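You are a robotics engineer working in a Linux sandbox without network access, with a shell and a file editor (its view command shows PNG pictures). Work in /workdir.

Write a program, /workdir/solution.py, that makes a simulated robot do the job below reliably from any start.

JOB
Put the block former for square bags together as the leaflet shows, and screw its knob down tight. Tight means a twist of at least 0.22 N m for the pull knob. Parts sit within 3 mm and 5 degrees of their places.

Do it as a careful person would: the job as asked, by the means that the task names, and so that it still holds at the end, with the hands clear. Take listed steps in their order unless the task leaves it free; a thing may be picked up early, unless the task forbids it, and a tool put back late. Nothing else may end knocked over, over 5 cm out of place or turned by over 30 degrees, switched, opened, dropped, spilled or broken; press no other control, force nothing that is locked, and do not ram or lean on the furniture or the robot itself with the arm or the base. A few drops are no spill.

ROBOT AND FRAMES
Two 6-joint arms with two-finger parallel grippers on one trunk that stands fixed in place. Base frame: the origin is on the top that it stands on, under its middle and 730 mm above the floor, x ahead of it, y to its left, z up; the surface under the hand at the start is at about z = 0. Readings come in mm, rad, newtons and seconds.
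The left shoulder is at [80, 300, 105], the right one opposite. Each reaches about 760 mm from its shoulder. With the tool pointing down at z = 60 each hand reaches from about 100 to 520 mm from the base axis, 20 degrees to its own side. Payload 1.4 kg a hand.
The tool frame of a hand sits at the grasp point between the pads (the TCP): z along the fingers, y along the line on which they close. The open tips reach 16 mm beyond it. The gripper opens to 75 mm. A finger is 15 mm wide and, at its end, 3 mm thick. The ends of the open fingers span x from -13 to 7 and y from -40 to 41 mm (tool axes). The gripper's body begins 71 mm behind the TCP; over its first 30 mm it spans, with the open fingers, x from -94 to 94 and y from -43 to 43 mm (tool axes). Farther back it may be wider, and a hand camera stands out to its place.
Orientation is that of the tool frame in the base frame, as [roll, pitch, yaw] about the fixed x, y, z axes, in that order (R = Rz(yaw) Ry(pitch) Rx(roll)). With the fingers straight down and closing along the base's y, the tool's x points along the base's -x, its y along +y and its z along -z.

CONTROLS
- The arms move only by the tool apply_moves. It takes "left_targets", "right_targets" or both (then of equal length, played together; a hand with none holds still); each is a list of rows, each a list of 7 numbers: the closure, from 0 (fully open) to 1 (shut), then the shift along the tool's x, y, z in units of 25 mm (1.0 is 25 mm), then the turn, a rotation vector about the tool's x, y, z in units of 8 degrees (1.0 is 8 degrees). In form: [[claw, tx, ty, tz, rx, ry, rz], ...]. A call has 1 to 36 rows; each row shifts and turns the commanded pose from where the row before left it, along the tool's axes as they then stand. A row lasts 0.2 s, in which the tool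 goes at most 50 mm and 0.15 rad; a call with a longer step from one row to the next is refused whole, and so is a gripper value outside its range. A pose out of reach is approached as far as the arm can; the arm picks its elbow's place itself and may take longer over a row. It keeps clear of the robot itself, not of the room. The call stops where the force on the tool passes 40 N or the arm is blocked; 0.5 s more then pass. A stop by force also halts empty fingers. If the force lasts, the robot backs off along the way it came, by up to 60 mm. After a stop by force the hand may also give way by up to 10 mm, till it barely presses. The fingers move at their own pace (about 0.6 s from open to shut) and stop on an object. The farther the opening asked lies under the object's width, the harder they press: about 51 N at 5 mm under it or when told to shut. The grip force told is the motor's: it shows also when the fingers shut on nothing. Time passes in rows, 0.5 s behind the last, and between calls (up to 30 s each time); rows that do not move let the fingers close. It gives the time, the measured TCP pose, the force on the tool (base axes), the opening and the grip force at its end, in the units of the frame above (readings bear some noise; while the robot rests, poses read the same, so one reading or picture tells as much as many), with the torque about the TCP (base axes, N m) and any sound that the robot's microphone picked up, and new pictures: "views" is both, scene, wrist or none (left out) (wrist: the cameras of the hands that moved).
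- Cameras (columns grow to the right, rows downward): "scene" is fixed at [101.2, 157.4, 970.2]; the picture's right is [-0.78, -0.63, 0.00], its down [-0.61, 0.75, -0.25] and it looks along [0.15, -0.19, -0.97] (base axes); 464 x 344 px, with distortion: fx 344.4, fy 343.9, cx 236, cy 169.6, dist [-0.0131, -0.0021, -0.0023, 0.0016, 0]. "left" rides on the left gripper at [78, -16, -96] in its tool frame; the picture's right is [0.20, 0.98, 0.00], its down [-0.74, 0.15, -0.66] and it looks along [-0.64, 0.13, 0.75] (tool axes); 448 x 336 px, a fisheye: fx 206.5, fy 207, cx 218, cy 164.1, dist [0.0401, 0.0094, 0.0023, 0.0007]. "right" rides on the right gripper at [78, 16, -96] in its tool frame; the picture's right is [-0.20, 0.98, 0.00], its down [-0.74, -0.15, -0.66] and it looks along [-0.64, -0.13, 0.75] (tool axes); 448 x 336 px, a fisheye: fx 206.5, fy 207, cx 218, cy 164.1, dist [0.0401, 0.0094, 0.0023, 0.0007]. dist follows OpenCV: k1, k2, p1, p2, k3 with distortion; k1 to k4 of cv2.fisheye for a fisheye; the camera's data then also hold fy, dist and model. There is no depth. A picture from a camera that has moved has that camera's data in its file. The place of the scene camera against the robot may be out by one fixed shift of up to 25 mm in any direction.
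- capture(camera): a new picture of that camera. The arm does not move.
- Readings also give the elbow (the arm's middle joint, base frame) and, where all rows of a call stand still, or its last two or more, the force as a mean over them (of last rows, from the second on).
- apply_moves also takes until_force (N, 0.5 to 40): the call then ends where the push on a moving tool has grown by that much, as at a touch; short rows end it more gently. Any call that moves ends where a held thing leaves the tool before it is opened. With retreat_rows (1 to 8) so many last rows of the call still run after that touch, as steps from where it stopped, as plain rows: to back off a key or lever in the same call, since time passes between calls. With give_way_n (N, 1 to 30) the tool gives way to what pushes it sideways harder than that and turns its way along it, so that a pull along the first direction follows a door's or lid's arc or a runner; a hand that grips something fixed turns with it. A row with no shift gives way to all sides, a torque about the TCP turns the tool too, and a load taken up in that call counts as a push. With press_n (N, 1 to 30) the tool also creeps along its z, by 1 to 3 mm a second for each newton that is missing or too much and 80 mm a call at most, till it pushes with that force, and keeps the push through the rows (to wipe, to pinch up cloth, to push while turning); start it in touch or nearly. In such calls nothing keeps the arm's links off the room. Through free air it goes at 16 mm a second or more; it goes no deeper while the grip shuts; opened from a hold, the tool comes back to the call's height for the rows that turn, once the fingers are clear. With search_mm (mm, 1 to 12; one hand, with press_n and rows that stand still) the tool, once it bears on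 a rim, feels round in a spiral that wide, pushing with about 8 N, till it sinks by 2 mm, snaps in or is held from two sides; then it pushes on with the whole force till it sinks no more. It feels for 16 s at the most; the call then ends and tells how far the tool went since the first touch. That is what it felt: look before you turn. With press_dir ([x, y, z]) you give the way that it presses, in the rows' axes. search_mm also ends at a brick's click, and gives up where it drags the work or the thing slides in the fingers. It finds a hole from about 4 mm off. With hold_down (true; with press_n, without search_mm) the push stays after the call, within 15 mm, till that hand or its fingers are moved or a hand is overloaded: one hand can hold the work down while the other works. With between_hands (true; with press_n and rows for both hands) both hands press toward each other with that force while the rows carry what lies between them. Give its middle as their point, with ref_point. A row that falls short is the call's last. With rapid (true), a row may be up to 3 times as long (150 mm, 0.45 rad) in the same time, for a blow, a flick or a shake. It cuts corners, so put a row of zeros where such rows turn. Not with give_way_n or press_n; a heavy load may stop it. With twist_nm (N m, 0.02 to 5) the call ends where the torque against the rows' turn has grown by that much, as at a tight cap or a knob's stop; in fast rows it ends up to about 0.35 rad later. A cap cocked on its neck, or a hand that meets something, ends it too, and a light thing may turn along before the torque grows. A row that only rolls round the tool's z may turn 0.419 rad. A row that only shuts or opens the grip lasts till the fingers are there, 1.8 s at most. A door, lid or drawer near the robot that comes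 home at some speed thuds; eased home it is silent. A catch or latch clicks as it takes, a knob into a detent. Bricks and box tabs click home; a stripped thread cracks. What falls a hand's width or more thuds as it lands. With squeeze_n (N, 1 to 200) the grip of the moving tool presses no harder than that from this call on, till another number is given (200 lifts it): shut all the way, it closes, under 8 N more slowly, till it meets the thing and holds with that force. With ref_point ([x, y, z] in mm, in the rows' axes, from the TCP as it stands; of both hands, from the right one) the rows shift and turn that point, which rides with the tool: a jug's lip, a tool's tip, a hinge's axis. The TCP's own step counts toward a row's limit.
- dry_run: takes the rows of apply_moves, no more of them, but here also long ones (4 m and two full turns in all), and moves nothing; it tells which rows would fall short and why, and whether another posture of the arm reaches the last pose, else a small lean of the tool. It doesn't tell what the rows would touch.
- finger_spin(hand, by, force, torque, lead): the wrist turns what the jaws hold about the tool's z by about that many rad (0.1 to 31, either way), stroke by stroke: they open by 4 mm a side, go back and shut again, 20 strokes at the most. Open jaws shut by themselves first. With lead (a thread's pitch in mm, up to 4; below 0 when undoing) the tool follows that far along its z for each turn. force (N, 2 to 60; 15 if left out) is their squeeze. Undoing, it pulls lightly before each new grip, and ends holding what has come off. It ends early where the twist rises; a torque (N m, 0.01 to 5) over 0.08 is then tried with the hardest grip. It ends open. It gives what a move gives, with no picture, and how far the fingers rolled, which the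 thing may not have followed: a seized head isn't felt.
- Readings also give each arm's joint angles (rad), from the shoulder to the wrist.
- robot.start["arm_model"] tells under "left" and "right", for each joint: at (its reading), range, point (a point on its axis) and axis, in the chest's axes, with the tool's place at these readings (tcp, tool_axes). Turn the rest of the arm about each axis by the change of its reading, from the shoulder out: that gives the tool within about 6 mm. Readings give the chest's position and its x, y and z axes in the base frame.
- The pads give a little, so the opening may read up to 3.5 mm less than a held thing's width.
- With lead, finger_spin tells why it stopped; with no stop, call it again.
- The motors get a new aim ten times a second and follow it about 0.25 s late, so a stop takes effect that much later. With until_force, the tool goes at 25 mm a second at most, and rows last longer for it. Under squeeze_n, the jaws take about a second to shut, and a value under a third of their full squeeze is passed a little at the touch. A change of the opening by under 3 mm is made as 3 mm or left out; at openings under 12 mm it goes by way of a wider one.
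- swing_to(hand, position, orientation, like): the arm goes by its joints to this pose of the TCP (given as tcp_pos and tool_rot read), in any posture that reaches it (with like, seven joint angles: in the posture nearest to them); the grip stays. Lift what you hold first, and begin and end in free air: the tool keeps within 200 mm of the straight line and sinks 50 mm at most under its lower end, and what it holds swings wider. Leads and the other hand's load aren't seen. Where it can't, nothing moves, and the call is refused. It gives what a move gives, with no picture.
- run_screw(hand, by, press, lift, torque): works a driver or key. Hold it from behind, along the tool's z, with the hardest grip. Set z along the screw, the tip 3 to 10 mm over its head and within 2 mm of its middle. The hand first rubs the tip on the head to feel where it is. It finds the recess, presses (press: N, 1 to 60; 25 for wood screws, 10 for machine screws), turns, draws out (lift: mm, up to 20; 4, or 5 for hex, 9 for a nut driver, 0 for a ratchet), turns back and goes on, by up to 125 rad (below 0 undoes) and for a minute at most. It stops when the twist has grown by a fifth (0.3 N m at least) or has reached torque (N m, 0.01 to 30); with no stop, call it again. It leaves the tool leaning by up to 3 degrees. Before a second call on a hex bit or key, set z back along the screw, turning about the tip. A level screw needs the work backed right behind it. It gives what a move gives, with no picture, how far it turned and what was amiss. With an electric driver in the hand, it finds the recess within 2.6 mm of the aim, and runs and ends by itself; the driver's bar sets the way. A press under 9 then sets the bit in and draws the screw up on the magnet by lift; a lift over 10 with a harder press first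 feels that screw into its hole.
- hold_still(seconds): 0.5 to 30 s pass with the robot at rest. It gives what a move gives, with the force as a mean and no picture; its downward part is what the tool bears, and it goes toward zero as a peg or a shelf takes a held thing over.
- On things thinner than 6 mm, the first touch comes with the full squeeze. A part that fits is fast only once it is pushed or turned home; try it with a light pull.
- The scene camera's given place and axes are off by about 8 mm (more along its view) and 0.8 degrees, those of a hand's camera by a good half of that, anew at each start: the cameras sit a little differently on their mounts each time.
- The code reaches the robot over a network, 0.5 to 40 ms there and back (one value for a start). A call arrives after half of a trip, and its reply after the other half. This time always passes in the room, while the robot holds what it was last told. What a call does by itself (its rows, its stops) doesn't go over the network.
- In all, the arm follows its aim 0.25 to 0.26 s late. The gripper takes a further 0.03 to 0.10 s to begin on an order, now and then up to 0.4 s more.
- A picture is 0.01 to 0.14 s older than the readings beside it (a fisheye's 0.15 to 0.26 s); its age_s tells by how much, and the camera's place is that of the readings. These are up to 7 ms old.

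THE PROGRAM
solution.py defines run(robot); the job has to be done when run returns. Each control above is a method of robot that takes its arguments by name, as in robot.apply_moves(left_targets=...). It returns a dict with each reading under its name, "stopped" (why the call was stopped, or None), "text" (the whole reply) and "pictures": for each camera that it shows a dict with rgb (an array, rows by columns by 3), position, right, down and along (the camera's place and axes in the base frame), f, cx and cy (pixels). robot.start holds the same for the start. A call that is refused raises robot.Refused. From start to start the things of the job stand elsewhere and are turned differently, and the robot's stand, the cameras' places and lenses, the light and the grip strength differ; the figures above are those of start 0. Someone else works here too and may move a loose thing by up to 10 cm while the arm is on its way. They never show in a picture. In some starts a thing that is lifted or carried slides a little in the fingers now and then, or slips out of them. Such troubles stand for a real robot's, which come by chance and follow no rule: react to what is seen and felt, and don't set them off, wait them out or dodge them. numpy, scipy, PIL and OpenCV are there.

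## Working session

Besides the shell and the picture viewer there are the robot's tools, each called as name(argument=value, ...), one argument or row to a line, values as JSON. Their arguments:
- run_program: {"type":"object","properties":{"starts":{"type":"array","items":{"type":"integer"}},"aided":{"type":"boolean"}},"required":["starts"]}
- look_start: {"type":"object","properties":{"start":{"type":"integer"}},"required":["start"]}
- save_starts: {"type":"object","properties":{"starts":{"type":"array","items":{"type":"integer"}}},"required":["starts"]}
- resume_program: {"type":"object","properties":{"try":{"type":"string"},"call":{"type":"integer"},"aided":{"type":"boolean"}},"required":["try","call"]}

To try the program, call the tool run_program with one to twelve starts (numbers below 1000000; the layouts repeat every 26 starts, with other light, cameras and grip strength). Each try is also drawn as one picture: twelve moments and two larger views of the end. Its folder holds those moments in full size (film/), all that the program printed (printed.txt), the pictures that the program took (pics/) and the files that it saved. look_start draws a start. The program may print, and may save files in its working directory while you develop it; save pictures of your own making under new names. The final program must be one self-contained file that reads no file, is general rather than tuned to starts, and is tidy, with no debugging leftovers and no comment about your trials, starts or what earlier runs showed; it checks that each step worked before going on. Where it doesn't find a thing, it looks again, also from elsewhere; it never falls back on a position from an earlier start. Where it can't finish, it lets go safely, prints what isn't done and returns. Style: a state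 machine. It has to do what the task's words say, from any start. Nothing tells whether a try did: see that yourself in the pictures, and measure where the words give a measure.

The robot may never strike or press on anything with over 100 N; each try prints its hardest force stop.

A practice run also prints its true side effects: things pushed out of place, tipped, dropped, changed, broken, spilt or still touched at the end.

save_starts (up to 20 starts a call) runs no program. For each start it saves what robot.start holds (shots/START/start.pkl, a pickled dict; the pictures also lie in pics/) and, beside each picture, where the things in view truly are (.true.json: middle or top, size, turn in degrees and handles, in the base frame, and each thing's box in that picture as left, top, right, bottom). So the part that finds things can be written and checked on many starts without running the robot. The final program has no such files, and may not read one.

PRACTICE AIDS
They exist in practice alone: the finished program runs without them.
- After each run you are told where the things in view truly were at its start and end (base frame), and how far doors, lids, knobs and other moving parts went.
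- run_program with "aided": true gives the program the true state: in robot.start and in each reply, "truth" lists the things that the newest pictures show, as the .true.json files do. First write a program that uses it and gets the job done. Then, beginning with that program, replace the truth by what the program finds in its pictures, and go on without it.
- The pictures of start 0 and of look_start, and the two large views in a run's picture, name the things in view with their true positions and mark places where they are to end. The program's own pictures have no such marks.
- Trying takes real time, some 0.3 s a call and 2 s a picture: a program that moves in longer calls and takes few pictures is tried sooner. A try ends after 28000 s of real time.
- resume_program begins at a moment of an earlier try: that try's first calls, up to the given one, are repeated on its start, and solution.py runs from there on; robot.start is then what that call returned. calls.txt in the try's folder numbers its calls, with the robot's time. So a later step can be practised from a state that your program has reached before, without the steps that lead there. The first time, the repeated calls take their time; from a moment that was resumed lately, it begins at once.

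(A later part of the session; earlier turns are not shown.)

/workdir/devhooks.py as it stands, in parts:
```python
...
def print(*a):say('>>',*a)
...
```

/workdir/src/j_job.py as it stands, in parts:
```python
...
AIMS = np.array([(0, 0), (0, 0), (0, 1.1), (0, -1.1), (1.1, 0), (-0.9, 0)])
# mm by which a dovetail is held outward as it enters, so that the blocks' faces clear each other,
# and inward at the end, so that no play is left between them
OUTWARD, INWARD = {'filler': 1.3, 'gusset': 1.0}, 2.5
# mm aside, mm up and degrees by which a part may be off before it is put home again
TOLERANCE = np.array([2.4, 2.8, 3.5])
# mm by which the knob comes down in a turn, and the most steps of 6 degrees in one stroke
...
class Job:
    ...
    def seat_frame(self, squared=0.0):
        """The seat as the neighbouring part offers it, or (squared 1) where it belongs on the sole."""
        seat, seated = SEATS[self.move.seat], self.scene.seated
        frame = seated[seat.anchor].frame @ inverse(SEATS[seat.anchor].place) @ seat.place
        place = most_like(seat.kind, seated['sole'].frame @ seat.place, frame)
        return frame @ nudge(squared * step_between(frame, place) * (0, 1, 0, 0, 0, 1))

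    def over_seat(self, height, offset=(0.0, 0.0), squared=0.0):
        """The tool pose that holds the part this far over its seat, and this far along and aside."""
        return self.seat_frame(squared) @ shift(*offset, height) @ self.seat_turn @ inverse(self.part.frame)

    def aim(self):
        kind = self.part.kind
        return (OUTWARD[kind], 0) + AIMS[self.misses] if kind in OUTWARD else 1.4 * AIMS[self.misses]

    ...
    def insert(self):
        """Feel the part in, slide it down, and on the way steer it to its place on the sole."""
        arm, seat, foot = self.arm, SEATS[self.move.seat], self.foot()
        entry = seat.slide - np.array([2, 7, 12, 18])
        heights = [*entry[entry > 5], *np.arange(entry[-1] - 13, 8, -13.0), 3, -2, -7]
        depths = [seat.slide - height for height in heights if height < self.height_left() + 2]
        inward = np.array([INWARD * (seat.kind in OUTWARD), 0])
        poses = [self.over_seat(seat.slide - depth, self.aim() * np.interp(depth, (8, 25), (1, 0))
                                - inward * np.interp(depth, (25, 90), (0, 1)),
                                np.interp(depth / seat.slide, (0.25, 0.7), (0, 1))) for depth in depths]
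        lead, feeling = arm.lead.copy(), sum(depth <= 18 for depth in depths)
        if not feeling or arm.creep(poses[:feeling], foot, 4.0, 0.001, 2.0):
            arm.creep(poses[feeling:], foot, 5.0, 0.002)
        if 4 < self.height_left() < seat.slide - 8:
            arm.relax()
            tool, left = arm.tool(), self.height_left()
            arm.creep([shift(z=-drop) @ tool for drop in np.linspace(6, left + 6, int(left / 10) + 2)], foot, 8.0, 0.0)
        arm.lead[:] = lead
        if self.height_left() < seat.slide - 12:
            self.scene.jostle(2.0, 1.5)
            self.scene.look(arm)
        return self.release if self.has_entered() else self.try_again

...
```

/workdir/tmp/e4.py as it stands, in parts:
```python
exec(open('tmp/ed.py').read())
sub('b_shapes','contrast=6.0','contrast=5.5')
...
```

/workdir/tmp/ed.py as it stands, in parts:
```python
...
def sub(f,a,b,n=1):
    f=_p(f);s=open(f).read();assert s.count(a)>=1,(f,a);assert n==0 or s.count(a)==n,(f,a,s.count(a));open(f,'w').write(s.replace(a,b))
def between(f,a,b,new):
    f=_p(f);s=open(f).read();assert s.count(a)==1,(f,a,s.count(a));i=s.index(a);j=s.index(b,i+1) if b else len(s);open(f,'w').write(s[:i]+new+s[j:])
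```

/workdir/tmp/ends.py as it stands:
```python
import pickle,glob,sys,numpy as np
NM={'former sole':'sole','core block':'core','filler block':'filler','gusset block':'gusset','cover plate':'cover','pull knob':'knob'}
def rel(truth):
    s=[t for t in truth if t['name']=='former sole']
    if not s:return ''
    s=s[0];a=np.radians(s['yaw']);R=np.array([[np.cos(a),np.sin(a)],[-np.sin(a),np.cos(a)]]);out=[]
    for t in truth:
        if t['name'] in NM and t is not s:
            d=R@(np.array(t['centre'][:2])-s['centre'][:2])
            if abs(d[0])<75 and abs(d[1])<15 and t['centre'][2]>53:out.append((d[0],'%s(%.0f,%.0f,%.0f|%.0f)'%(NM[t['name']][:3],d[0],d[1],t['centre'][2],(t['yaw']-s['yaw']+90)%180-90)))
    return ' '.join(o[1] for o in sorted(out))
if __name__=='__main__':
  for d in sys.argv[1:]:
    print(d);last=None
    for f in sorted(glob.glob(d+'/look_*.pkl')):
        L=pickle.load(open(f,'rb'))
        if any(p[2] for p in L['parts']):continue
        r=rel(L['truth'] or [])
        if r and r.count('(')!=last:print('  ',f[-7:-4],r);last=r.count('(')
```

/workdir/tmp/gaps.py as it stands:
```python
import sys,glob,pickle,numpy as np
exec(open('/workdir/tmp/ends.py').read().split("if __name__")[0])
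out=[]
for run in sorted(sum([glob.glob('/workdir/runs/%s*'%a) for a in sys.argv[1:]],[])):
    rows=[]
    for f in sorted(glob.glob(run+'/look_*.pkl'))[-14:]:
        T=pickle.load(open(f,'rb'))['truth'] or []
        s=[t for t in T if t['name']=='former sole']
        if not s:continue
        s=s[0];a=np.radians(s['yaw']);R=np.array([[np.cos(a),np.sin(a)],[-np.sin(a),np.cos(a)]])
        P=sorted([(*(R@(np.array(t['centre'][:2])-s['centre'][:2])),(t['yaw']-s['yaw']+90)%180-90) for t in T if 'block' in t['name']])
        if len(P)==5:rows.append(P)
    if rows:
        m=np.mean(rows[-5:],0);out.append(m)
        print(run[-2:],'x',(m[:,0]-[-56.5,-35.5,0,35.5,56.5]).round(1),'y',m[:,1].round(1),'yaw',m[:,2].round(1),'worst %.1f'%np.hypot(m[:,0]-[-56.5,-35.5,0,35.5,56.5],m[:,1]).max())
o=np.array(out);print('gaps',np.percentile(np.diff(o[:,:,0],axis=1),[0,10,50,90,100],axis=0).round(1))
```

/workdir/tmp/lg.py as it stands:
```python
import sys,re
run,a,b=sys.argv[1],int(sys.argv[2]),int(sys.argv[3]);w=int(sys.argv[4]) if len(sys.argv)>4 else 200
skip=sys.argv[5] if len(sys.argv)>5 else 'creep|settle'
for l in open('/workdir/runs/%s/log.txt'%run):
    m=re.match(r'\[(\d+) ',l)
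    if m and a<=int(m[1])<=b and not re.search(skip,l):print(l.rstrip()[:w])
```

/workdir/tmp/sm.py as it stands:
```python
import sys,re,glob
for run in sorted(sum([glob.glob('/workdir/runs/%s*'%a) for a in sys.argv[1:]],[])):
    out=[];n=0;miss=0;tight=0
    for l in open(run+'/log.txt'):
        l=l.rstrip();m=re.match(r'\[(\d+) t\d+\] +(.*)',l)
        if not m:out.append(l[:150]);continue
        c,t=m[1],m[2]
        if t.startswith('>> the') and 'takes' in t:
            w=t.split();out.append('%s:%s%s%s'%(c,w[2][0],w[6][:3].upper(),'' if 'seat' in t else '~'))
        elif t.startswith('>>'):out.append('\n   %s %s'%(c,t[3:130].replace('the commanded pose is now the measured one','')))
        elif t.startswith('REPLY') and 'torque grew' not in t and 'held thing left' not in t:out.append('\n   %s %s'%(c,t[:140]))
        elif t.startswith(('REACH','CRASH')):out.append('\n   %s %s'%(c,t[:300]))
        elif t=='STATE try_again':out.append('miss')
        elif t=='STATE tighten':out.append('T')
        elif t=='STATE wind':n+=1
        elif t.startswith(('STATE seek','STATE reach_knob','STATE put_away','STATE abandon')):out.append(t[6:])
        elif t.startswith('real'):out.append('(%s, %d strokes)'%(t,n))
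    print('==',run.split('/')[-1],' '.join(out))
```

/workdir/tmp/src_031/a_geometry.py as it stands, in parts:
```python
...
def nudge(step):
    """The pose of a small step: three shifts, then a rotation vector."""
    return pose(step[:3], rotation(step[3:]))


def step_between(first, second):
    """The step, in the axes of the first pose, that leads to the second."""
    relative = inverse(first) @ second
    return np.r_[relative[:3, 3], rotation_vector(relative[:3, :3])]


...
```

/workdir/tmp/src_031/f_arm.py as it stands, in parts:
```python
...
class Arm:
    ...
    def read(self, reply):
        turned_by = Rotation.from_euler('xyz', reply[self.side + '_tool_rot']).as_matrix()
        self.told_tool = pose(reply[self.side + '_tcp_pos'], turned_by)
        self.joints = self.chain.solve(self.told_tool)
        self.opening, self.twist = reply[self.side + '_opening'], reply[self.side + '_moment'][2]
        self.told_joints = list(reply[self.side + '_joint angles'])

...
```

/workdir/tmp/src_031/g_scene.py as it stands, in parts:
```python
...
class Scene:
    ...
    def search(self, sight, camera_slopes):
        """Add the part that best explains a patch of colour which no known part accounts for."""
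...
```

```bash
cd /workdir && export OMP_NUM_THREADS=1 && python3 tmp/gaps.py 032 && python3 tmp/sm.py 032
```

```text
70 x [-0.1  0.2  0.5  0.7  1.1] y [-0.4 -0.2 -0.3 -0.6 -1.1] yaw [ 0.2  0.2 -0.8 -1.2 -1.8] worst 1.6
74 x [-1.6 -0.5 -0.8 -1.3 -1.2] y [1.6 1.4 0.3 1.  1.2] yaw [-1.  -0.8 -0.4 -0.4 -0.4] worst 2.2
76 x [-1.   0.1  0.4 -0.1  0.7] y [-0.2 -0.1 -0.2 -0.5 -1. ] yaw [ 0.  0. -1. -1. -2.] worst 1.3
83 x [ 0.1  0.4 -0.2 -0.7 -0.3] y [-1.6 -0.9 -0.  -0.3 -0.2] yaw [ 0.6  0.8  0.4  0.2 -0.6] worst 1.6
84 x [-0.3  0.3 -0.1 -0.3 -0.3] y [-1.8 -1.3 -0.8 -1.3 -1.9] yaw [-0.2  0.   0.  -0.8 -0.8] worst 1.9
85 x [0.9 0.7 0.6 0.1 0.1] y [-0.2 -0.4 -0.1  0.1  0.3] yaw [-0.4 -0.4 -0.4 -0.4 -0.4] worst 0.9
86 x [ 0.4  0.5  0.  -0.4 -0.4] y [ 0.  -0.5 -0.2 -0.5 -1. ] yaw [-1.  -0.2 -0.2 -0.2 -0.2] worst 1.1
87 x [-2.7 -0.7 -0.9 -1.3 -1.2] y [1.8 1.  0.9 1.  0.8] yaw [-2.  -2.  -0.2 -0.2 -0.4] worst 3.3
88 x [1.3 1.2 0.7 0.3 1.3] y [1.  0.9 1.1 0.7 0.8] yaw [0. 0. 0. 0. 0.] worst 1.6
89 x [ 0.5  0.5  0.2 -0.1  0.8] y [-2.1 -1.3 -0.6 -1.1 -1.6] yaw [ 1.   1.   0.  -0.8 -1. ] worst 2.2
90 x [0.7 0.8 0.8 1.  2.2] y [-1.2 -0.8 -0.2 -0.   0.4] yaw [0.4 0.4 0.4 0.8 0.6] worst 2.2
91 x [-0.5 -0.5 -0.8 -0.6  0.5] y [-2.  -1.3 -0.6 -0.7 -1. ] yaw [ 1.   1.   0.8 -0.2 -0.2] worst 2.0
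gaps [[20.9 34.9 35.  21. ]
 [21.  35.  35.  21.1]
 [21.2 35.3 35.1 21.4]
 [22.1 35.8 35.7 22. ]
 [23.  35.8 35.7 22.1]]
== 032_start70 39:lSOL 63:lCOR miss miss 158:lFIL 203:lFIL miss miss miss miss miss 380:lGUS miss 444:lGUS 493:lCOV 537:lKNO~ 561:lKNO T T 
   729 The former is put together, and its knob is tight with 0.54 N m. (real 1579 s cpu 100, 13 strokes)
== 032_start74 39:rSOL 63:lCOR 108:rFIL 156:lFIL 198:lGUS 242:rGUS~ 267:lGUS 315:rCOV 
   330 bring: the right arm stopped: stopped in row 5 (right hand): the held thing left the tool; the commanded pose is now the measur 
   332 the cover has slipped out of the hand 344:rCOV 383:rKNO T 
   564 The former is put together, and its knob is tight with 0.53 N m. (real 1333 s cpu 100, 17 strokes)
== 032_start76 39:lSOL 63:rCOR 111:rFIL 153:rFIL~ 177:lFIL 223:rGUS 272:lGUS 326:rCOV miss 388:rKNO T 
   546 The former is put together, and its knob is tight with 0.47 N m. (real 1278 s cpu 77, 13 strokes)
== 032_start83 37:rGUS~ 61:lSOL 86:lCOR 135:lFIL 177:lFIL 218:rGUS 264:rGUS 311:lCOV 348:lKNO T 
   498 The former is put together, and its knob is tight with 0.52 N m. (real 1168 s cpu 77, 14 strokes)
== 032_start84 
   12 the right camera could not be checked against the fingers 39:rCOV~ 63:lSOL 88:lCOR 139:lFIL 180:rFIL 228:rGUS 274:lGUS 328:rCOV 363:rKNO T 
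   505 The former is put together, and its knob is tight with 0.47 N m. (real 1222 s cpu 80, 13 strokes)
== 032_start85 39:rSOL 63:lCOR 111:lFIL 160:lFIL~ 
   175 set_down: the left arm stopped: stopped in row 5 (left hand): the held thing left the tool; the commanded pose is now the measu 
   177 the filler has slipped out of the hand 187:lFIL~ 
   194 grasp: the filler is no longer seen 201:lFIL~ 226:rFIL 273:lGUS 315:rGUS 362:rCOV 400:lKNO T 
   552 The former is put together, and its knob is tight with 0.46 N m. (real 1313 s cpu 131, 13 strokes)
== 032_start86 39:lSOL 63:lCOR 106:lFIL 150:lFIL 193:lGUS miss 259:rGUS~ 284:rGUS 
   333 the second gusset does not sit right 333:lGUS 361:rCOV 396:lKNO 
   403 grasp: the knob is no longer seen 409:lKNO T 
   597 The former is put together, and its knob is tight with 0.45 N m. (real 1363 s cpu 100, 17 strokes)
== 032_start87 39:rSOL 63:lCOR 114:rFIL miss 169:lFIL~ 194:rFIL 237:rGUS 281:rGUS 
   328 the first gusset does not sit right 328:rGUS 358:rCOV 396:rKNO T 
   560 The former is put together, and its knob is tight with 0.51 N m. (real 1319 s cpu 90, 14 strokes)
== 032_start88 39:lSOL 63:lCOR miss miss miss miss 276:rFIL 322:lFIL 374:rGUS 419:lGUS 
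   421 approach: there is no free way for the left arm 426:lGUS 477:rCOV 514:lKNO T 
   676 The former is put together, and its knob is tight with 0.52 N m. (real 1441 s cpu 101, 13 strokes)
== 032_start89 37:lSOL 61:lCOR 106:lFIL 151:rFIL 195:lGUS 242:lGUS~ 266:rGUS 323:lCOV 
   329 grasp: the cover is no longer seen 335:lCOV 377:lKNO~ 401:lKNO T 
   555 The former is put together, and its knob is tight with 0.43 N m. (real 1262 s cpu 96, 13 strokes)
== 032_start90 33:lSOL 59:lCOR 106:lFIL miss 169:lFIL~ 193:rFIL 245:lGUS 294:lGUS 346:lCOV 384:lKNO miss T 
   576 The former is put together, and its knob is tight with 0.47 N m. (real 1351 s cpu 87, 14 strokes)
== 032_start91 39:lCOR~ 
   54 set_down: the left arm stopped: stopped in row 18 (left hand): the held thing left the tool; the commanded pose is now the meas 
   56 the core has slipped out of the hand 63:lSOL 87:lCOR~ 91:lCOR~ 117:lCOR 
   136 bring: the former is not seen where it should be put_away 148:lCOR 190:lFIL miss 257:lFIL 303:lGUS 346:rGUS 396:rCOV 439:lKNO T 
   600 The former is put together, and its knob is tight with 0.48 N m. (real 1436 s cpu 143, 14 strokes)
```

```bash
cd /workdir && grep -n "MISFIT" runs/032_start87/log.txt | cut -c1-330; python3 tmp/lg.py 032_start87 328 358 260
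```

```text
31:[63 t130]   MISFIT  | TRUE 
59:[114 t217]   MISFIT ccor[0.5, 1.4, 0.1] | TRUE cor(0,0,56|0)
98:[169 t302]   MISFIT ccor[0.5, 0.6, 0.1] sfil[2.1, 0.7, 0.6] | TRUE cor(0,1,56|0) fil(35,1,56|0)
116:[194 t343]   MISFIT ccor[0.6, 0.6, 0.2] sfil[2.1, 0.7, 0.6] | TRUE cor(0,1,56|0) fil(35,1,56|0)
142:[237 t412]   MISFIT ccor[0.1, 0.6, 0.3] sfil[0.2, 0.7, 0.3] ffil[0.3, 0.6, 0.4] | TRUE fil(-36,0,56|1) cor(0,0,56|1) fil(35,1,56|0)
168:[281 t480]   MISFIT ccor[0.4, 0.5, 0.2] sfil[0.5, 0.4, 0.3] ffil[0.5, 0.4, 0.4] sgus[0.3, 0.0, 0.1] | TRUE fil(-36,0,56|0) cor(0,0,56|-1) fil(35,-0,56|-1) gus(56,-0,56|-1)
198:[324 t546]   MISFIT ccor[0.3, 0.5, 0.5] sfil[0.1, 0.5, 0.7] ffil[0.5, 0.6, 0.7] sgus[0.4, -0.0, 0.7] fgus[1.2, 0.2, 1.0] | TRUE gus(-59,1,56|0) fil(-36,1,56|0) cor(0,0,56|0) fil(35,-0,56|0) gus(56,-0,56|0)
203:[328 t553]   MISFIT ccor[0.6, 0.5, 1.7] sfil[0.5, 0.4, 1.6] ffil[2.1, 0.6, 2.2] sgus[1.1, -0.1, 1.4] fgus[3.2, 0.3, 2.3] | TRUE gus(-59,1,56|0) fil(-36,1,56|0) cor(0,0,56|0) fil(35,-0,56|0) gus(56,-0,56|0)
222:[353 t586]   MISFIT ccor[0.2, 0.5, 0.9] sfil[0.5, 0.6, 1.1] ffil[1.0, 0.6, 0.7] sgus[1.1, 0.1, 1.5] fgus[1.6, 0.3, 1.3] | TRUE gus(-58,2,56|-1) fil(-36,1,56|-1) cor(0,1,56|-1) fil(35,-0,56|-1) gus(56,-0,56|-1)
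227:[358 t601]   MISFIT ccor[0.4, 0.5, 0.9] sfil[1.0, 0.6, 0.8] ffil[1.0, 0.6, 1.6] sgus[1.4, 0.1, 0.6] fgus[1.9, 0.1, 0.6] | TRUE gus(-58,2,56|-1) fil(-36,1,56|-1) cor(0,1,56|-1) fil(35,-0,56|-1) gus(56,-0,56|-1)
255:[396 t662]   MISFIT ccor[0.1, 0.5, 1.2] sfil[0.9, 0.7, 1.3] ffil[0.6, 0.7, 1.2] sgus[1.4, 0.3, 1.3] fgus[1.0, 0.3, 1.3] ccov[0.3, -0.5, 1.1] | TRUE gus(-58,2,56|-1) fil(-36,1,56|-1) cov(-1,1,112|0) cor(0,1,56|-1) fil(35,-0,56|-1) gus(56,-0,56|-1)
338:[559 t1015]   MISFIT ccor[0.1, 0.6, 0.9] sfil[0.3, 0.6, 0.8] ffil[0.7, 0.9, 1.4] sgus[0.4, 0.2, 1.3] fgus[1.4, 0.4, 1.9] ccov[0.4, -0.2, 0.8] kkno[0.3, -0.1, 5.5] | TRUE gus(-59,2,56|-2) fil(-36,2,56|-2) cor(-1,1,56|-1) cov(-1,-0,112|1) kno(0,0,135|5) fil(34,1,56|-1) gus(55,1,56|-1)
[328 t553] look 69 r gus= s0.84 c0.98 u3, fil= s0.86 c0.74 u0, cor= s0.92 c0.92 u0, sol= s0.62 c-0.11 u5, fil= s0.81 c0.76 u3, gus= s0.92 c0.92 u0
[328 t553]   MISFIT ccor[0.6, 0.5, 1.7] sfil[0.5, 0.4, 1.6] ffil[2.1, 0.6, 2.2] sgus[1.1, -0.1, 1.4] fgus[3.2, 0.3, 2.3] | TRUE gus(-59,1,56|0) fil(-36,1,56|0) cor(0,0,56|0) fil(35,-0,56|0) gus(56,-0,56|0)
[328 t553] STATE plan
[328 t553] >> the first gusset does not sit right
[328 t553] >> the right hand takes the gusset to its seat
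[328 t553] STATE approach
[331 t559] look 70 r fil= s0.89 c0.80 u2, cor= s0.93 c0.91 u2, fil= s0.83 c0.84 u0, gus= s0.95 c0.90 u0
[331 t559] STATE grasp
[334 t563] look 71 r fil= s0.89 c0.78 u1, cor= s0.94 c0.90 u1, fil= s0.85 c0.84 u1, gus= s0.93 c0.90 u0
[342 t573] look 72 r fil= s0.84 c0.85 u2, cor= s0.91 c0.90 u0, gus* s0.79 c0.81 u1, fil= s0.87 c0.84 u2 est [20.6  0.2 25.1] yaw -0.2 | true [22.2 -0.  24.9] yaw 0 tilt 1
[342 t573] STATE insert
[349 t580] look 73 r fil= s0.83 c0.88 u1, cor= s0.91 c0.88 u2, fil= s0.76 c0.77 u1, gus* s0.87 c0.70 u3 est [21.8  0.3  0.2] yaw -0.4 | true [21.  -0.3  0.9] yaw 0 tilt 2
[349 t580]   inserted gusset left 1.4 misses 0
[349 t580] STATE release
[353 t586] look 74 r gus= s0.92 c0.92 u1, fil= s0.90 c0.77 u1, cor= s0.95 c0.91 u0, fil= s0.79 c0.82 u1, gus= s0.95 c0.90 u2
[353 t586]   MISFIT ccor[0.2, 0.5, 0.9] sfil[0.5, 0.6, 1.1] ffil[1.0, 0.6, 0.7] sgus[1.1, 0.1, 1.5] fgus[1.6, 0.3, 1.3] | TRUE gus(-58,2,56|-1) fil(-36,1,56|-1) cor(0,1,56|-1) fil(35,-0,56|-1) gus(56,-0,56|-1)
[353 t586] STATE plan
[353 t586] STATE inspect
[356 t597] look 75 l gus= s0.77 c0.97 u1, fil= s0.75 c0.43 u0, cor= s0.92 c0.83 u0, sol= s0.77 c-0.31 u1, fil= FAIL s0.83 c0.21 u0, gus= s0.81 c0.79 u0
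[358 t601] look 76 l gus= s0.83 c0.98 u1, fil= s0.64 c0.80 u1, cor= s0.91 c0.91 u0, sol= s0.89 c-0.09 u2, fil= s0.83 c0.75 u1, gus= s0.93 c0.91 u1
[358 t601]   MISFIT ccor[0.4, 0.5, 0.9] sfil[1.0, 0.6, 0.8] ffil[1.0, 0.6, 1.6] sgus[1.4, 0.1, 0.6] fgus[1.9, 0.1, 0.6] | TRUE gus(-58,2,56|-1) fil(-36,1,56|-1) cor(0,1,56|-1) fil(35,-0,56|-1) gus(56,-0,56|-1)
[358 t601] STATE plan
[358 t601] >> the right hand takes the cover to its seat
[358 t601] STATE approach
```

```bash
cd /workdir && for s in 84 89 91 74 90; do echo == $s; grep "MISFIT" runs/032_start$s/log.txt | sed 's/MISFIT.*| TRUE//' | awk '{$2="";print}' | uniq -f1 | cut -c1-200; done
```

```text
== 84
[88 
[139  cor(1,1,56|0)
[180  fil(-34,0,56|1) cor(1,1,56|1)
[228  fil(-35,0,56|0) cor(0,0,56|0) fil(35,-0,56|-1)
[274  gus(-57,-1,56|0) fil(-35,-1,56|1) cor(0,0,56|0) fil(35,-0,56|0)
[323  gus(-57,-1,56|0) fil(-35,-1,56|0) cor(0,0,56|0) fil(35,-0,56|0) gus(57,0,56|0)
[363  gus(-57,-1,56|0) fil(-35,-1,56|0) cor(-0,-1,56|0) cov(0,0,112|0) fil(35,-0,56|0) gus(57,-1,56|0)
[504  gus(-57,-1,56|-1) fil(-35,-1,56|0) kno(0,0,135|7) cor(0,-1,56|0) cov(0,-1,112|-1) fil(35,-2,56|-1) gus(56,-2,56|-1)
== 89
[61 
[106  cor(0,0,56|0)
[151  cor(-1,-1,56|0) fil(35,-1,56|0)
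[195  fil(-36,-1,56|0) cor(0,-1,56|-1) fil(35,-1,56|-1)
[242  fil(-36,-1,56|0) cor(0,-1,56|-1) fil(35,-1,56|-1) gus(57,-2,56|-1)
[318  gus(-57,0,56|-1) fil(-35,-1,56|-1) cor(0,-1,56|-1) fil(35,-1,56|-1) gus(57,-2,56|-1)
[377  gus(-58,-0,56|-1) fil(-36,-1,56|-1) cor(0,-1,56|-1) cov(0,-1,112|-1) fil(35,-1,56|-1) gus(57,-2,56|-1)
[554  gus(-56,-3,56|1) fil(-35,-1,56|1) cov(-1,-1,112|0) kno(0,0,135|-73) cor(0,-1,56|0) fil(35,-2,56|-1) gus(58,-2,56|-1)
== 91
[87 
[257  fil(-34,0,56|0) cor(1,1,56|0)
[303  fil(-35,0,56|-1) cor(0,0,56|-1) fil(35,-0,56|-1)
[346  fil(-35,0,56|-1) cor(0,0,56|-1) fil(35,-0,56|-1) gus(57,-0,56|-1)
[391  gus(-57,0,56|0) fil(-35,-1,56|0) cor(0,0,56|0) fil(35,-0,56|-1) gus(57,-1,56|-1)
[439  gus(-57,0,56|0) fil(-35,-1,56|0) cor(0,0,56|0) cov(0,0,112|0) fil(35,-0,56|-1) gus(57,-1,56|-1)
[599  gus(-57,-2,56|1) fil(-36,-1,56|1) cov(-1,-0,112|0) cor(-1,-1,56|0) kno(0,0,135|-75) fil(34,-1,56|-1) gus(56,-1,56|-1)
== 74
[63 
[108  cor(0,0,56|0)
[156  cor(-1,-0,56|0) fil(35,0,56|0)
[198  fil(-35,1,56|-1) cor(0,0,56|0) fil(35,0,56|0)
[242  fil(-36,-0,56|0) cor(-1,1,56|1) fil(34,0,56|1) gus(56,0,56|1)
[310  gus(-58,2,56|-1) fil(-36,2,56|-1) cor(-1,1,56|-1) fil(35,1,56|0) gus(56,0,56|0)
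[383  gus(-58,2,56|-1) fil(-36,2,56|-1) cor(-1,1,56|-1) cov(-1,-0,112|0) fil(35,1,56|0) gus(56,0,56|0)
[563  gus(-58,2,56|-1) fil(-36,2,56|-1) cor(-0,1,56|0) cov(-0,1,112|0) kno(0,0,135|66) fil(35,2,56|0) gus(55,2,56|0)
== 90
[59 
[106  cor(1,-0,56|0)
[169  cor(-0,-1,56|0) fil(36,-0,56|0)
[245  fil(-34,-1,56|1) cor(1,-0,56|0) fil(36,-0,56|1)
[294  gus(-56,-1,56|0) fil(-35,-1,56|0) cor(0,0,56|0) fil(35,-0,56|0)
[342  gus(-56,-1,56|0) fil(-35,-1,56|0) cor(0,0,56|0) fil(36,-0,56|1) gus(58,-0,56|1)
[384  gus(-56,-1,56|0) fil(-35,-1,56|0) cor(0,0,56|0) cov(0,0,112|1) fil(36,-0,56|1) gus(58,-0,56|1)
[575  gus(-56,-1,56|1) fil(-35,-1,56|1) kno(0,0,135|-34) cov(0,1,112|1) cor(1,-0,56|1) fil(36,0,56|1) gus(59,1,56|1)
```

```bash
cd /workdir && cat > tmp/wser.py <<'EOF'
import sys,glob,pickle,numpy as np,re
for run in sys.argv[1:]:
    run='/workdir/runs/'+run;print(run)
    states={};st=''
    for l in open(run+'/log.txt'):
        m=re.search(r'STATE (\w+)',l)
        if m:st=m[1]
        m=re.search(r'\] look (\d+)',l)
        if m:states[int(m[1])]=st
    for f in sorted(glob.glob(run+'/look_*.pkl'))[-24:]:
        T=pickle.load(open(f,'rb'))['truth'] or []
        s=[t for t in T if t['name']=='former sole']
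        if not s:continue
        s=s[0];a=np.radians(s['yaw']);R=np.array([[np.cos(a),np.sin(a)],[-np.sin(a),np.cos(a)]])
        P=sorted([(*(R@(np.array(t['centre'][:2])-s['centre'][:2])),(t['yaw']-s['yaw']+90)%180-90) for t in T if 'block' in t['name']])
        k=[t for t in T if 'knob' in t['name']];c=[t for t in T if 'cover' in t['name']]
        if len(P)==5:
            m=np.array(P);print(f[-7:-4],states.get(int(f[-7:-4]))[:6],'x',*['%4.1f'%v for v in m[:,0]-[-56.5,-35.5,0,35.5,56.5]],'y',*['%4.1f'%v for v in m[:,1]],'sole',s['centre'][:2],s['yaw'],s['tilt'],'knob z',k and k[0]['centre'][2],'cov',c and (c[0]['yaw']-s['yaw']+90)%180-90)
EOF
python3 tmp/wser.py 032_start89 032_start91
```

```text
/workdir/runs/032_start89
079 grasp x -1.5 -0.5  0.0 -0.5  0.5 y -0.0 -0.6 -1.0 -1.4 -2.0 sole [193.0, 43.0] -91.0 0 knob z 47.0 cov -1.0
080 set_do x -1.5 -0.5  0.0 -0.5  0.5 y -0.0 -0.6 -1.0 -1.4 -2.0 sole [193.0, 43.0] -91.0 0 knob z 47.0 cov -1.0
081 releas x -1.5 -0.5  0.0 -0.5  0.5 y -0.0 -0.6 -1.0 -1.4 -2.0 sole [193.0, 43.0] -91.0 0 knob z 18.0 cov -1.0
082 approa x -1.5 -0.5  0.0 -0.5  0.5 y -0.0 -0.6 -1.0 -1.4 -2.0 sole [193.0, 43.0] -91.0 0 knob z 18.0 cov -1.0
083 grasp x -1.5 -0.5  0.0 -0.5  0.5 y -0.0 -0.6 -1.0 -1.4 -2.0 sole [193.0, 43.0] -91.0 0 knob z 18.0 cov -1.0
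084 grasp x -1.5 -0.5  0.0 -0.5  0.5 y -0.0 -0.6 -1.0 -1.4 -2.0 sole [193.0, 43.0] -91.0 0 knob z 44.0 cov -1.0
085 bring x -1.5 -0.5  0.0 -0.5  0.5 y -0.0 -0.6 -1.0 -1.4 -2.0 sole [193.0, 43.0] -91.0 0 knob z 169.0 cov -1.0
086 bring x -1.5 -0.5  0.0 -0.5  0.5 y -0.0 -0.6 -1.0 -1.4 -2.0 sole [193.0, 43.0] -91.0 0 knob z 155.0 cov -1.0
087 align x -1.5 -0.5  0.0 -0.5  0.5 y -0.0 -0.6 -1.0 -1.4 -2.0 sole [193.0, 43.0] -91.0 0 knob z 146.0 cov -1.0
088 wind x  0.5  0.5  1.0  0.5  1.5 y -2.0 -0.6 -1.0 -1.4 -2.0 sole [192.0, 44.0] -91.0 0 knob z 142.0 cov 0.0
089 wind x  0.5  0.5  1.0  0.5  1.6 y -2.0 -1.2 -1.0 -0.7 -1.0 sole [192.0, 44.0] -92.0 0 knob z 141.0 cov 1.0
090 wind x  0.5  0.5  0.0  0.5  0.6 y -1.0 -0.2  0.0 -0.7 -1.0 sole [192.0, 43.0] -92.0 0 knob z 141.0 cov 1.0
091 wind x  0.5  0.5  0.0  0.5  1.6 y -1.0 -0.2  0.0 -0.7 -1.0 sole [192.0, 43.0] -92.0 0 knob z 140.0 cov 0.0
092 wind x  0.5  0.5  0.0  0.6  0.6 y -0.9 -0.8  0.0 -0.1 -1.0 sole [191.0, 42.0] -93.0 0 knob z 140.0 cov 0.0
093 wind x  0.5  0.4  1.0  0.6  1.6 y -0.9  0.2  0.1 -1.1 -1.0 sole [191.0, 42.0] -93.0 0 knob z 139.0 cov 0.0
094 wind x  0.5  1.4  1.0  0.6  1.6 y -0.9  0.2  0.1 -0.1 -1.0 sole [191.0, 42.0] -93.0 0 knob z 139.0 cov 0.0
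095 wind x  0.5  0.5  0.1  0.6  0.6 y -1.9 -0.8 -1.0 -1.1 -1.0 sole [191.0, 41.0] -93.0 0 knob z 138.0 cov 1.0
096 wind x  0.5  0.5  0.1  0.6  1.6 y -1.9 -0.8 -1.0 -1.1 -1.0 sole [191.0, 41.0] -93.0 0 knob z 138.0 cov 1.0
097 wind x  0.5  0.4  0.0 -0.4  0.6 y -0.9  0.2  0.0 -0.2 -0.0 sole [190.0, 40.0] -93.0 0 knob z 137.0 cov 1.0
098 wind x  0.5  0.5  0.1 -0.4  0.7 y -1.9 -1.8 -1.0 -1.2 -2.0 sole [191.0, 40.0] -93.0 0 knob z 137.0 cov 0.0
099 wind x  0.5  0.5  0.1 -0.4  0.7 y -1.9 -1.8 -1.0 -1.2 -2.0 sole [191.0, 40.0] -93.0 0 knob z 136.0 cov 0.0
100 wind x  0.5  0.5  0.0 -0.4  0.6 y -1.9 -0.8  0.0 -1.2 -1.0 sole [190.0, 40.0] -93.0 0 knob z 136.0 cov 0.0
101 tighte x  0.4  0.4  1.0  0.7  0.9 y -1.9 -0.7  0.1 -0.2 -1.0 sole [192.0, 39.0] -96.0 0 knob z 135.0 cov 0.0
102 tighte x  0.4  0.4  0.1 -0.0  1.2 y -2.9 -1.3 -1.0 -1.7 -2.0 sole [193.0, 38.0] -97.0 0 knob z 135.0 cov 0.0
/workdir/runs/032_start91
091 releas x -0.5  0.5  0.0 -0.5  0.5 y  0.0 -0.6  0.0 -0.4 -1.0 sole [199.0, 68.0] -91.0 0 knob z 18.0 cov 0.0
092 approa x -0.5  0.5  0.0 -0.5  0.5 y  0.0 -0.6  0.0 -0.4 -1.0 sole [199.0, 68.0] -91.0 0 knob z 18.0 cov 0.0
093 grasp x -0.5  0.5  0.0 -0.5  0.5 y  0.0 -0.6  0.0 -0.4 -1.0 sole [199.0, 68.0] -91.0 0 knob z 18.0 cov 0.0
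094 grasp x -0.5  0.5  0.0 -0.5  0.5 y  0.0 -0.6  0.0 -0.4 -1.0 sole [199.0, 68.0] -91.0 0 knob z 43.0 cov 0.0
095 bring x -0.5  0.5  0.0 -0.5  0.5 y  0.0 -0.6  0.0 -0.4 -1.0 sole [199.0, 68.0] -91.0 0 knob z 177.0 cov 0.0
096 bring x -0.5  0.5  0.0 -0.5  0.5 y  0.0 -0.6  0.0 -0.4 -1.0 sole [199.0, 68.0] -91.0 0 knob z 159.0 cov 0.0
097 align x -0.5  0.5  0.0 -0.5  0.5 y  0.0 -0.6  0.0 -0.4 -1.0 sole [199.0, 68.0] -91.0 0 knob z 146.0 cov 0.0
098 align x -0.5  0.5  0.0 -0.5  0.5 y  0.0 -0.6  0.0 -0.4 -1.0 sole [199.0, 68.0] -91.0 0 knob z 146.0 cov 0.0
099 wind x -0.5 -0.5  0.0 -0.5  0.5 y -1.0 -0.6 -1.0 -0.4 -1.0 sole [200.0, 68.0] -91.0 0 knob z 142.0 cov 0.0
100 wind x -0.5  0.5  0.0 -0.5  0.5 y  0.0 -0.6  0.0 -0.4 -0.0 sole [200.0, 68.0] -91.0 0 knob z 141.0 cov 0.0
101 wind x -0.5 -0.5 -1.0 -0.5  0.5 y  0.0 -0.6 -0.0 -0.4 -0.0 sole [200.0, 67.0] -91.0 0 knob z 141.0 cov 0.0
102 wind x  0.5  0.5  0.0 -0.5  0.5 y  0.0 -0.6  0.0  0.6 -0.0 sole [200.0, 67.0] -91.0 0 knob z 140.0 cov -1.0
103 wind x  0.5  0.5  0.0 -0.5  0.6 y -1.0 -1.2 -1.0 -0.8 -1.0 sole [200.0, 67.0] -92.0 0 knob z 140.0 cov 0.0
104 wind x -0.5 -0.5 -1.0 -0.4  0.6 y -1.0 -0.9 -0.1 -0.2 -0.0 sole [199.0, 66.0] -93.0 0 knob z 139.0 cov 0.0
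105 wind x -0.5 -0.5 -0.9 -0.4  0.6 y -2.0 -1.9 -1.1 -1.2 -1.0 sole [200.0, 66.0] -93.0 0 knob z 139.0 cov 0.0
106 wind x -0.5 -0.5 -0.9 -0.4  0.6 y -2.0 -1.9 -1.1 -1.2 -1.0 sole [200.0, 66.0] -93.0 0 knob z 138.0 cov 0.0
107 wind x  0.5  0.5  0.0 -0.4  0.6 y -1.9 -0.8  0.0 -0.2 -0.0 sole [199.0, 66.0] -93.0 0 knob z 138.0 cov 0.0
108 wind x  0.5  0.5  0.0 -0.4  0.6 y -1.9 -1.8  0.0 -0.2 -1.0 sole [199.0, 66.0] -93.0 0 knob z 138.0 cov 0.0
109 wind x -0.5 -0.5 -1.0 -0.4  0.6 y -2.0 -1.9 -0.1 -0.2 -1.0 sole [199.0, 65.0] -93.0 0 knob z 137.0 cov 0.0
110 wind x -0.5 -0.5  0.1 -0.4  0.6 y -2.0 -1.9 -1.0 -1.2 -1.0 sole [199.0, 65.0] -93.0 0 knob z 137.0 cov 0.0
111 wind x -0.5 -0.5 -1.0 -0.4  0.6 y -2.0 -0.9 -0.1 -0.2 -1.0 sole [199.0, 65.0] -93.0 0 knob z 136.0 cov 0.0
112 wind x -0.5 -0.5 -1.0 -0.4  0.6 y -2.0 -0.9 -0.1 -0.2 -1.0 sole [199.0, 65.0] -93.0 0 knob z 136.0 cov 0.0
113 tighte x -0.5 -0.5 -0.9 -0.4  0.6 y -2.0 -1.9 -1.1 -1.2 -1.0 sole [199.0, 65.0] -93.0 0 knob z 135.0 cov 0.0
114 tighte x -0.5 -0.5 -0.9 -1.3 -0.2 y -2.0 -1.1 -1.1 -1.0 -1.1 sole [197.0, 66.0] -95.0 0 knob z 135.0 cov 0.0
```

```bash
cd /workdir && cat > /tmp/e1.py <<'EOF'
exec(open('tmp/ed.py').read())
sub('j_job', """# mm by which a dovetail is held outward as it enters, so that the blocks' faces clear each other,
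# and inward at the end, so that no play is left between them
OUTWARD, INWARD = {'filler': 1.3, 'gusset': 1.0}, 2.5
""", """# mm by which a dovetail is held outward as it enters, so that the blocks' faces clear each other,
# and the inward step, foot first, that leaves no play between them in the end
OUTWARD = {'filler': 1.3, 'gusset': 1.0}
INWARD = np.array([-3.5, 0, 0, 0, 1.5 * DEG, 0])
""")
sub('j_job', """        inward = np.array([INWARD * (seat.kind in OUTWARD), 0])
""", "")
between('j_job', "        poses = [self.over_seat(seat.slide - depth, self.aim()", "        lead, feeling =", """        poses = [self.over_seat(seat.slide - depth, self.aim() * np.interp(depth, (8, 25), (1, 0)),
                                np.interp(depth / seat.slide, (0.25, 0.8), (0, 1))) for depth in depths]
""")
sub('j_job', "        return frame @ nudge(squared * step_between(frame, place) * (0, 1, 0, 0, 0, 1))", """        step = step_between(frame, place) * (0, 1, 0, 0, 0, 1) + INWARD * (seat.kind in OUTWARD)
        return frame @ nudge(squared * step)""")
EOF
python3 /tmp/e1.py; grep -n "def insert" -A22 src/j_job.py; cat tmp/ed.py; python3 tmp/lg.py 032_start70 203 380 240 'STATE (bring|align)|creep True|settle' | grep -v "^.*look.*true \[.* 1[12][0-9]" | cut -c1-250 | head -50
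```

```text
341:    def insert(self):
342-        """Feel the part in, slide it down, and on the way steer it to its place on the sole."""
343-        arm, seat, foot = self.arm, SEATS[self.move.seat], self.foot()
344-        entry = seat.slide - np.array([2, 7, 12, 18])
345-        heights = [*entry[entry > 5], *np.arange(entry[-1] - 13, 8, -13.0), 3, -2, -7]
346-        depths = [seat.slide - height for height in heights if height < self.height_left() + 2]
347-        poses = [self.over_seat(seat.slide - depth, self.aim() * np.interp(depth, (8, 25), (1, 0)),
348-                                np.interp(depth / seat.slide, (0.25, 0.8), (0, 1))) for depth in depths]
349-        lead, feeling = arm.lead.copy(), sum(depth <= 18 for depth in depths)
350-        if not feeling or arm.creep(poses[:feeling], foot, 4.0, 0.001, 2.0):
351-            arm.creep(poses[feeling:], foot, 5.0, 0.002)
352-        if 4 < self.height_left() < seat.slide - 8:
353-            arm.relax()
354-            tool, left = arm.tool(), self.height_left()
355-            arm.creep([shift(z=-drop) @ tool for drop in np.linspace(6, left + 6, int(left / 10) + 2)], foot, 8.0, 0.0)
356-        arm.lead[:] = lead
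357-        if self.height_left() < seat.slide - 12:
358-            self.scene.jostle(2.0, 1.5)
359-            self.scene.look(arm)
360-        return self.release if self.has_entered() else self.try_again
361-
362-    def try_again(self):
363-        self.misses += 1
def _p(f):return f if '.' in f else '/workdir/src/%s.py'%f
def sub(f,a,b,n=1):
    f=_p(f);s=open(f).read();assert s.count(a)>=1,(f,a);assert n==0 or s.count(a)==n,(f,a,s.count(a));open(f,'w').write(s.replace(a,b))
def between(f,a,b,new):
    f=_p(f);s=open(f).read();assert s.count(a)==1,(f,a,s.count(a));i=s.index(a);j=s.index(b,i+1) if b else len(s);open(f,'w').write(s[:i]+new+s[j:])
[203 t343] look 40 l fil= s0.83 c0.97 u1, cor= s0.89 c0.88 u1, sol= s0.82 c0.71 u1
[203 t343]   MISFIT ccor[0.6, 0.1, 0.1] sfil[1.6, 0.1, 0.2] | TRUE fil(-35,-1,56|0) cor(1,-1,56|0)
[203 t343] STATE plan
[203 t343] >> the left hand takes the filler to its seat
[203 t343] STATE approach
[206 t348] look 41 l fil s0.90 c0.97 u0, fil= s0.81 c0.95 u1, cor= s0.91 c0.87 u2, sol= s0.65 c0.76 u2
[206 t348] STATE grasp
[209 t352] look 42 l fil s0.91 c0.97 u4, fil= s0.81 c0.95 u1, cor= s0.90 c0.84 u3, sol= s0.57 c0.70 u2
[217 t362] look 43 l fil* s0.88 c0.96 u0, fil= s0.79 c0.95 u11, cor= s0.90 c0.83 u1, sol= FAIL s0.51 c0.70 u2
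[219 t367] look 44 l fil* s0.90 c0.95 u0, cor= s0.90 c0.95 u2 est [ 38.1  58.8 134.6] yaw -0.3 | true [ 37.9  59.2 134.1] yaw 0 tilt 1
[221 t369] look 45 l fil* s0.91 c0.95 u0, cor= s0.94 c0.96 u2, sol= s0.88 c0.76 u1 est [ 35.8  59.7 110.3] yaw -0.1 | true [ 35.7  59.8 109.1] yaw 0 tilt 1
[230 t385] look 46 l fil* s0.89 c0.94 u0, cor= s0.93 c0.93 u1 est [ 37.   1. 104.] yaw 0.0 | true [ 37.5   1.2 103. ] yaw 0 tilt 0
[235 t394] look 47 l fil* s0.90 c0.94 u0, cor= s0.93 c0.94 u3, sol= FAIL s0.86 c-0.18 u0 est [ 37.4   0.4 104.9] yaw 0.1 | true [ 37.5   1.2 104. ] yaw 0 tilt 0
[244 t413] look 48 l fil* s0.90 c0.94 u0, cor= s0.93 c0.94 u0, sol= FAIL s0.83 c-0.10 u1 est [ 36.8   0.  106.3] yaw 0.0 | true [ 36.8   0.5 106. ] yaw 0 tilt 0
[254 t433] look 49 l fil* s0.90 c0.94 u0, cor= s0.93 c0.94 u1, sol= FAIL s0.79 c-0.25 u0 est [ 36.1  -0.9 106.5] yaw -0.2 | true [ 36.2  -0.2 106. ] yaw 0 tilt 0
[264 t453] look 50 l fil* s0.87 c0.93 u0, cor= s0.88 c0.93 u2 est [36.6 -0.3 99.5] yaw -0.1 | true [36.9  0.5 98.9] yaw 0 tilt 1
[266 t456] look 51 l fil* s0.90 c0.94 u0, cor= s0.94 c0.94 u1 est [ 36.7   0.1 104. ] yaw 0.0 | true [ 36.9   0.5 102.9] yaw 0 tilt 0
[266 t456] STATE insert
[268 t459]   creep False 4 0.5,-1.3,2.7 0.4,-1.3,7.7
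[268 t459]   inserted filler left 101.3 misses 0
[268 t459] STATE try_again
[271 t464] look 52 l fil* s0.89 c0.96 u0, cor= s0.93 c0.96 u0 est [ 34.5  58.9 132.8] yaw -0.2 | true [ 33.7  59.1 133.1] yaw 0 tilt 0
[280 t478] look 54 l fil* s0.90 c0.94 u0, cor= s0.93 c0.94 u3 est [ 37.4   0.6 103.9] yaw 0.1 | true [ 37.5   1.2 103. ] yaw 0 tilt 0
[280 t478] STATE insert
[282 t482]   creep False 4 0.7,-0.5,2.7 0.4,-0.4,7.4
[282 t482]   inserted filler left 101.0 misses 1
[282 t482] STATE try_again
[298 t510] look 57 l fil* s0.90 c0.94 u0, cor= s0.93 c0.93 u1 est [ 36.9   1.8 103.3] yaw 0.3 | true [ 37.3   2.7 103. ] yaw 1 tilt 0
[298 t510] STATE insert
[300 t513]   creep False 4 1,-0.6,2.9 1.1,-0.7,7.6
[300 t513]   inserted filler left 101.2 misses 2
[300 t513] STATE try_again
[318 t544] look 60 l fil* s0.90 c0.94 u0, cor= s0.92 c0.93 u0 est [ 37.8  -3.  103.6] yaw -0.2 | true [ 38.1  -2.3 103. ] yaw 0 tilt 0
[324 t556] look 61 l fil* s0.90 c0.94 u0, cor= s0.93 c0.93 u1 est [ 36.5  -1.3 106. ] yaw 0.1 | true [ 36.7  -0.9 105. ] yaw 0 tilt 0
[324 t556] STATE insert
[326 t559]   creep False 4 0.3,-1.4,2.7 0.7,-1.2,7.4
[326 t559]   inserted filler left 101.0 misses 3
[326 t559] STATE try_again
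[342 t587] look 64 l fil* s0.91 c0.94 u0, cor= s0.93 c0.94 u6 est [ 38.3   1.3 104.7] yaw 0.3 | true [ 38.7   2.6 104. ] yaw 1 tilt 0
[345 t593] look 65 l fil* s0.91 c0.94 u0, cor= s0.93 c0.94 u2 est [ 37.9   0.7 105.3] yaw 0.2 | true [ 38.8   1.2 105. ] yaw 1 tilt 0
[345 t593] STATE insert
[347 t597]   creep False 4 0.8,-0.5,2.8 0.6,-0.7,7.4
[347 t597]   inserted filler left 101.1 misses 4
[347 t597] STATE try_again
[358 t613] look 68 l fil* s0.90 c0.94 u0, cor= s0.94 c0.93 u3 est [ 35.9   1.7 103.6] yaw 0.4 | true [ 36.5   1.9 103.1] yaw 1 tilt 0
[363 t624] look 69 l fil* s0.90 c0.93 u0, cor= s0.93 c0.93 u0 est [ 36.8   0.1 103.7] yaw 0.3 | true [ 36.6   0.5 103.1] yaw 1 tilt 0
[363 t624] STATE insert
[375 t640]   creep False 8 1.2,1.1,-3.9 -0.4,-0.5,1.4 -0.2,-1.1,-1 1.1,-1,0.3 1.9,-1.5,0.5 2.1,-1.6,1.1 2.2,-1.3,2.6 0.8,-2.7,6.9
[376 t640] look 70 l fil= s0.86 c0.97 u1, cor= s0.91 c0.82 u0, fil* s0.79 c0.62 u0 est [35.5  0.2  0.1] yaw -0.1 | true [36.1  0.7  0. ] yaw 0 tilt 1
[376 t640]   inserted filler left 0.8 misses 5
```

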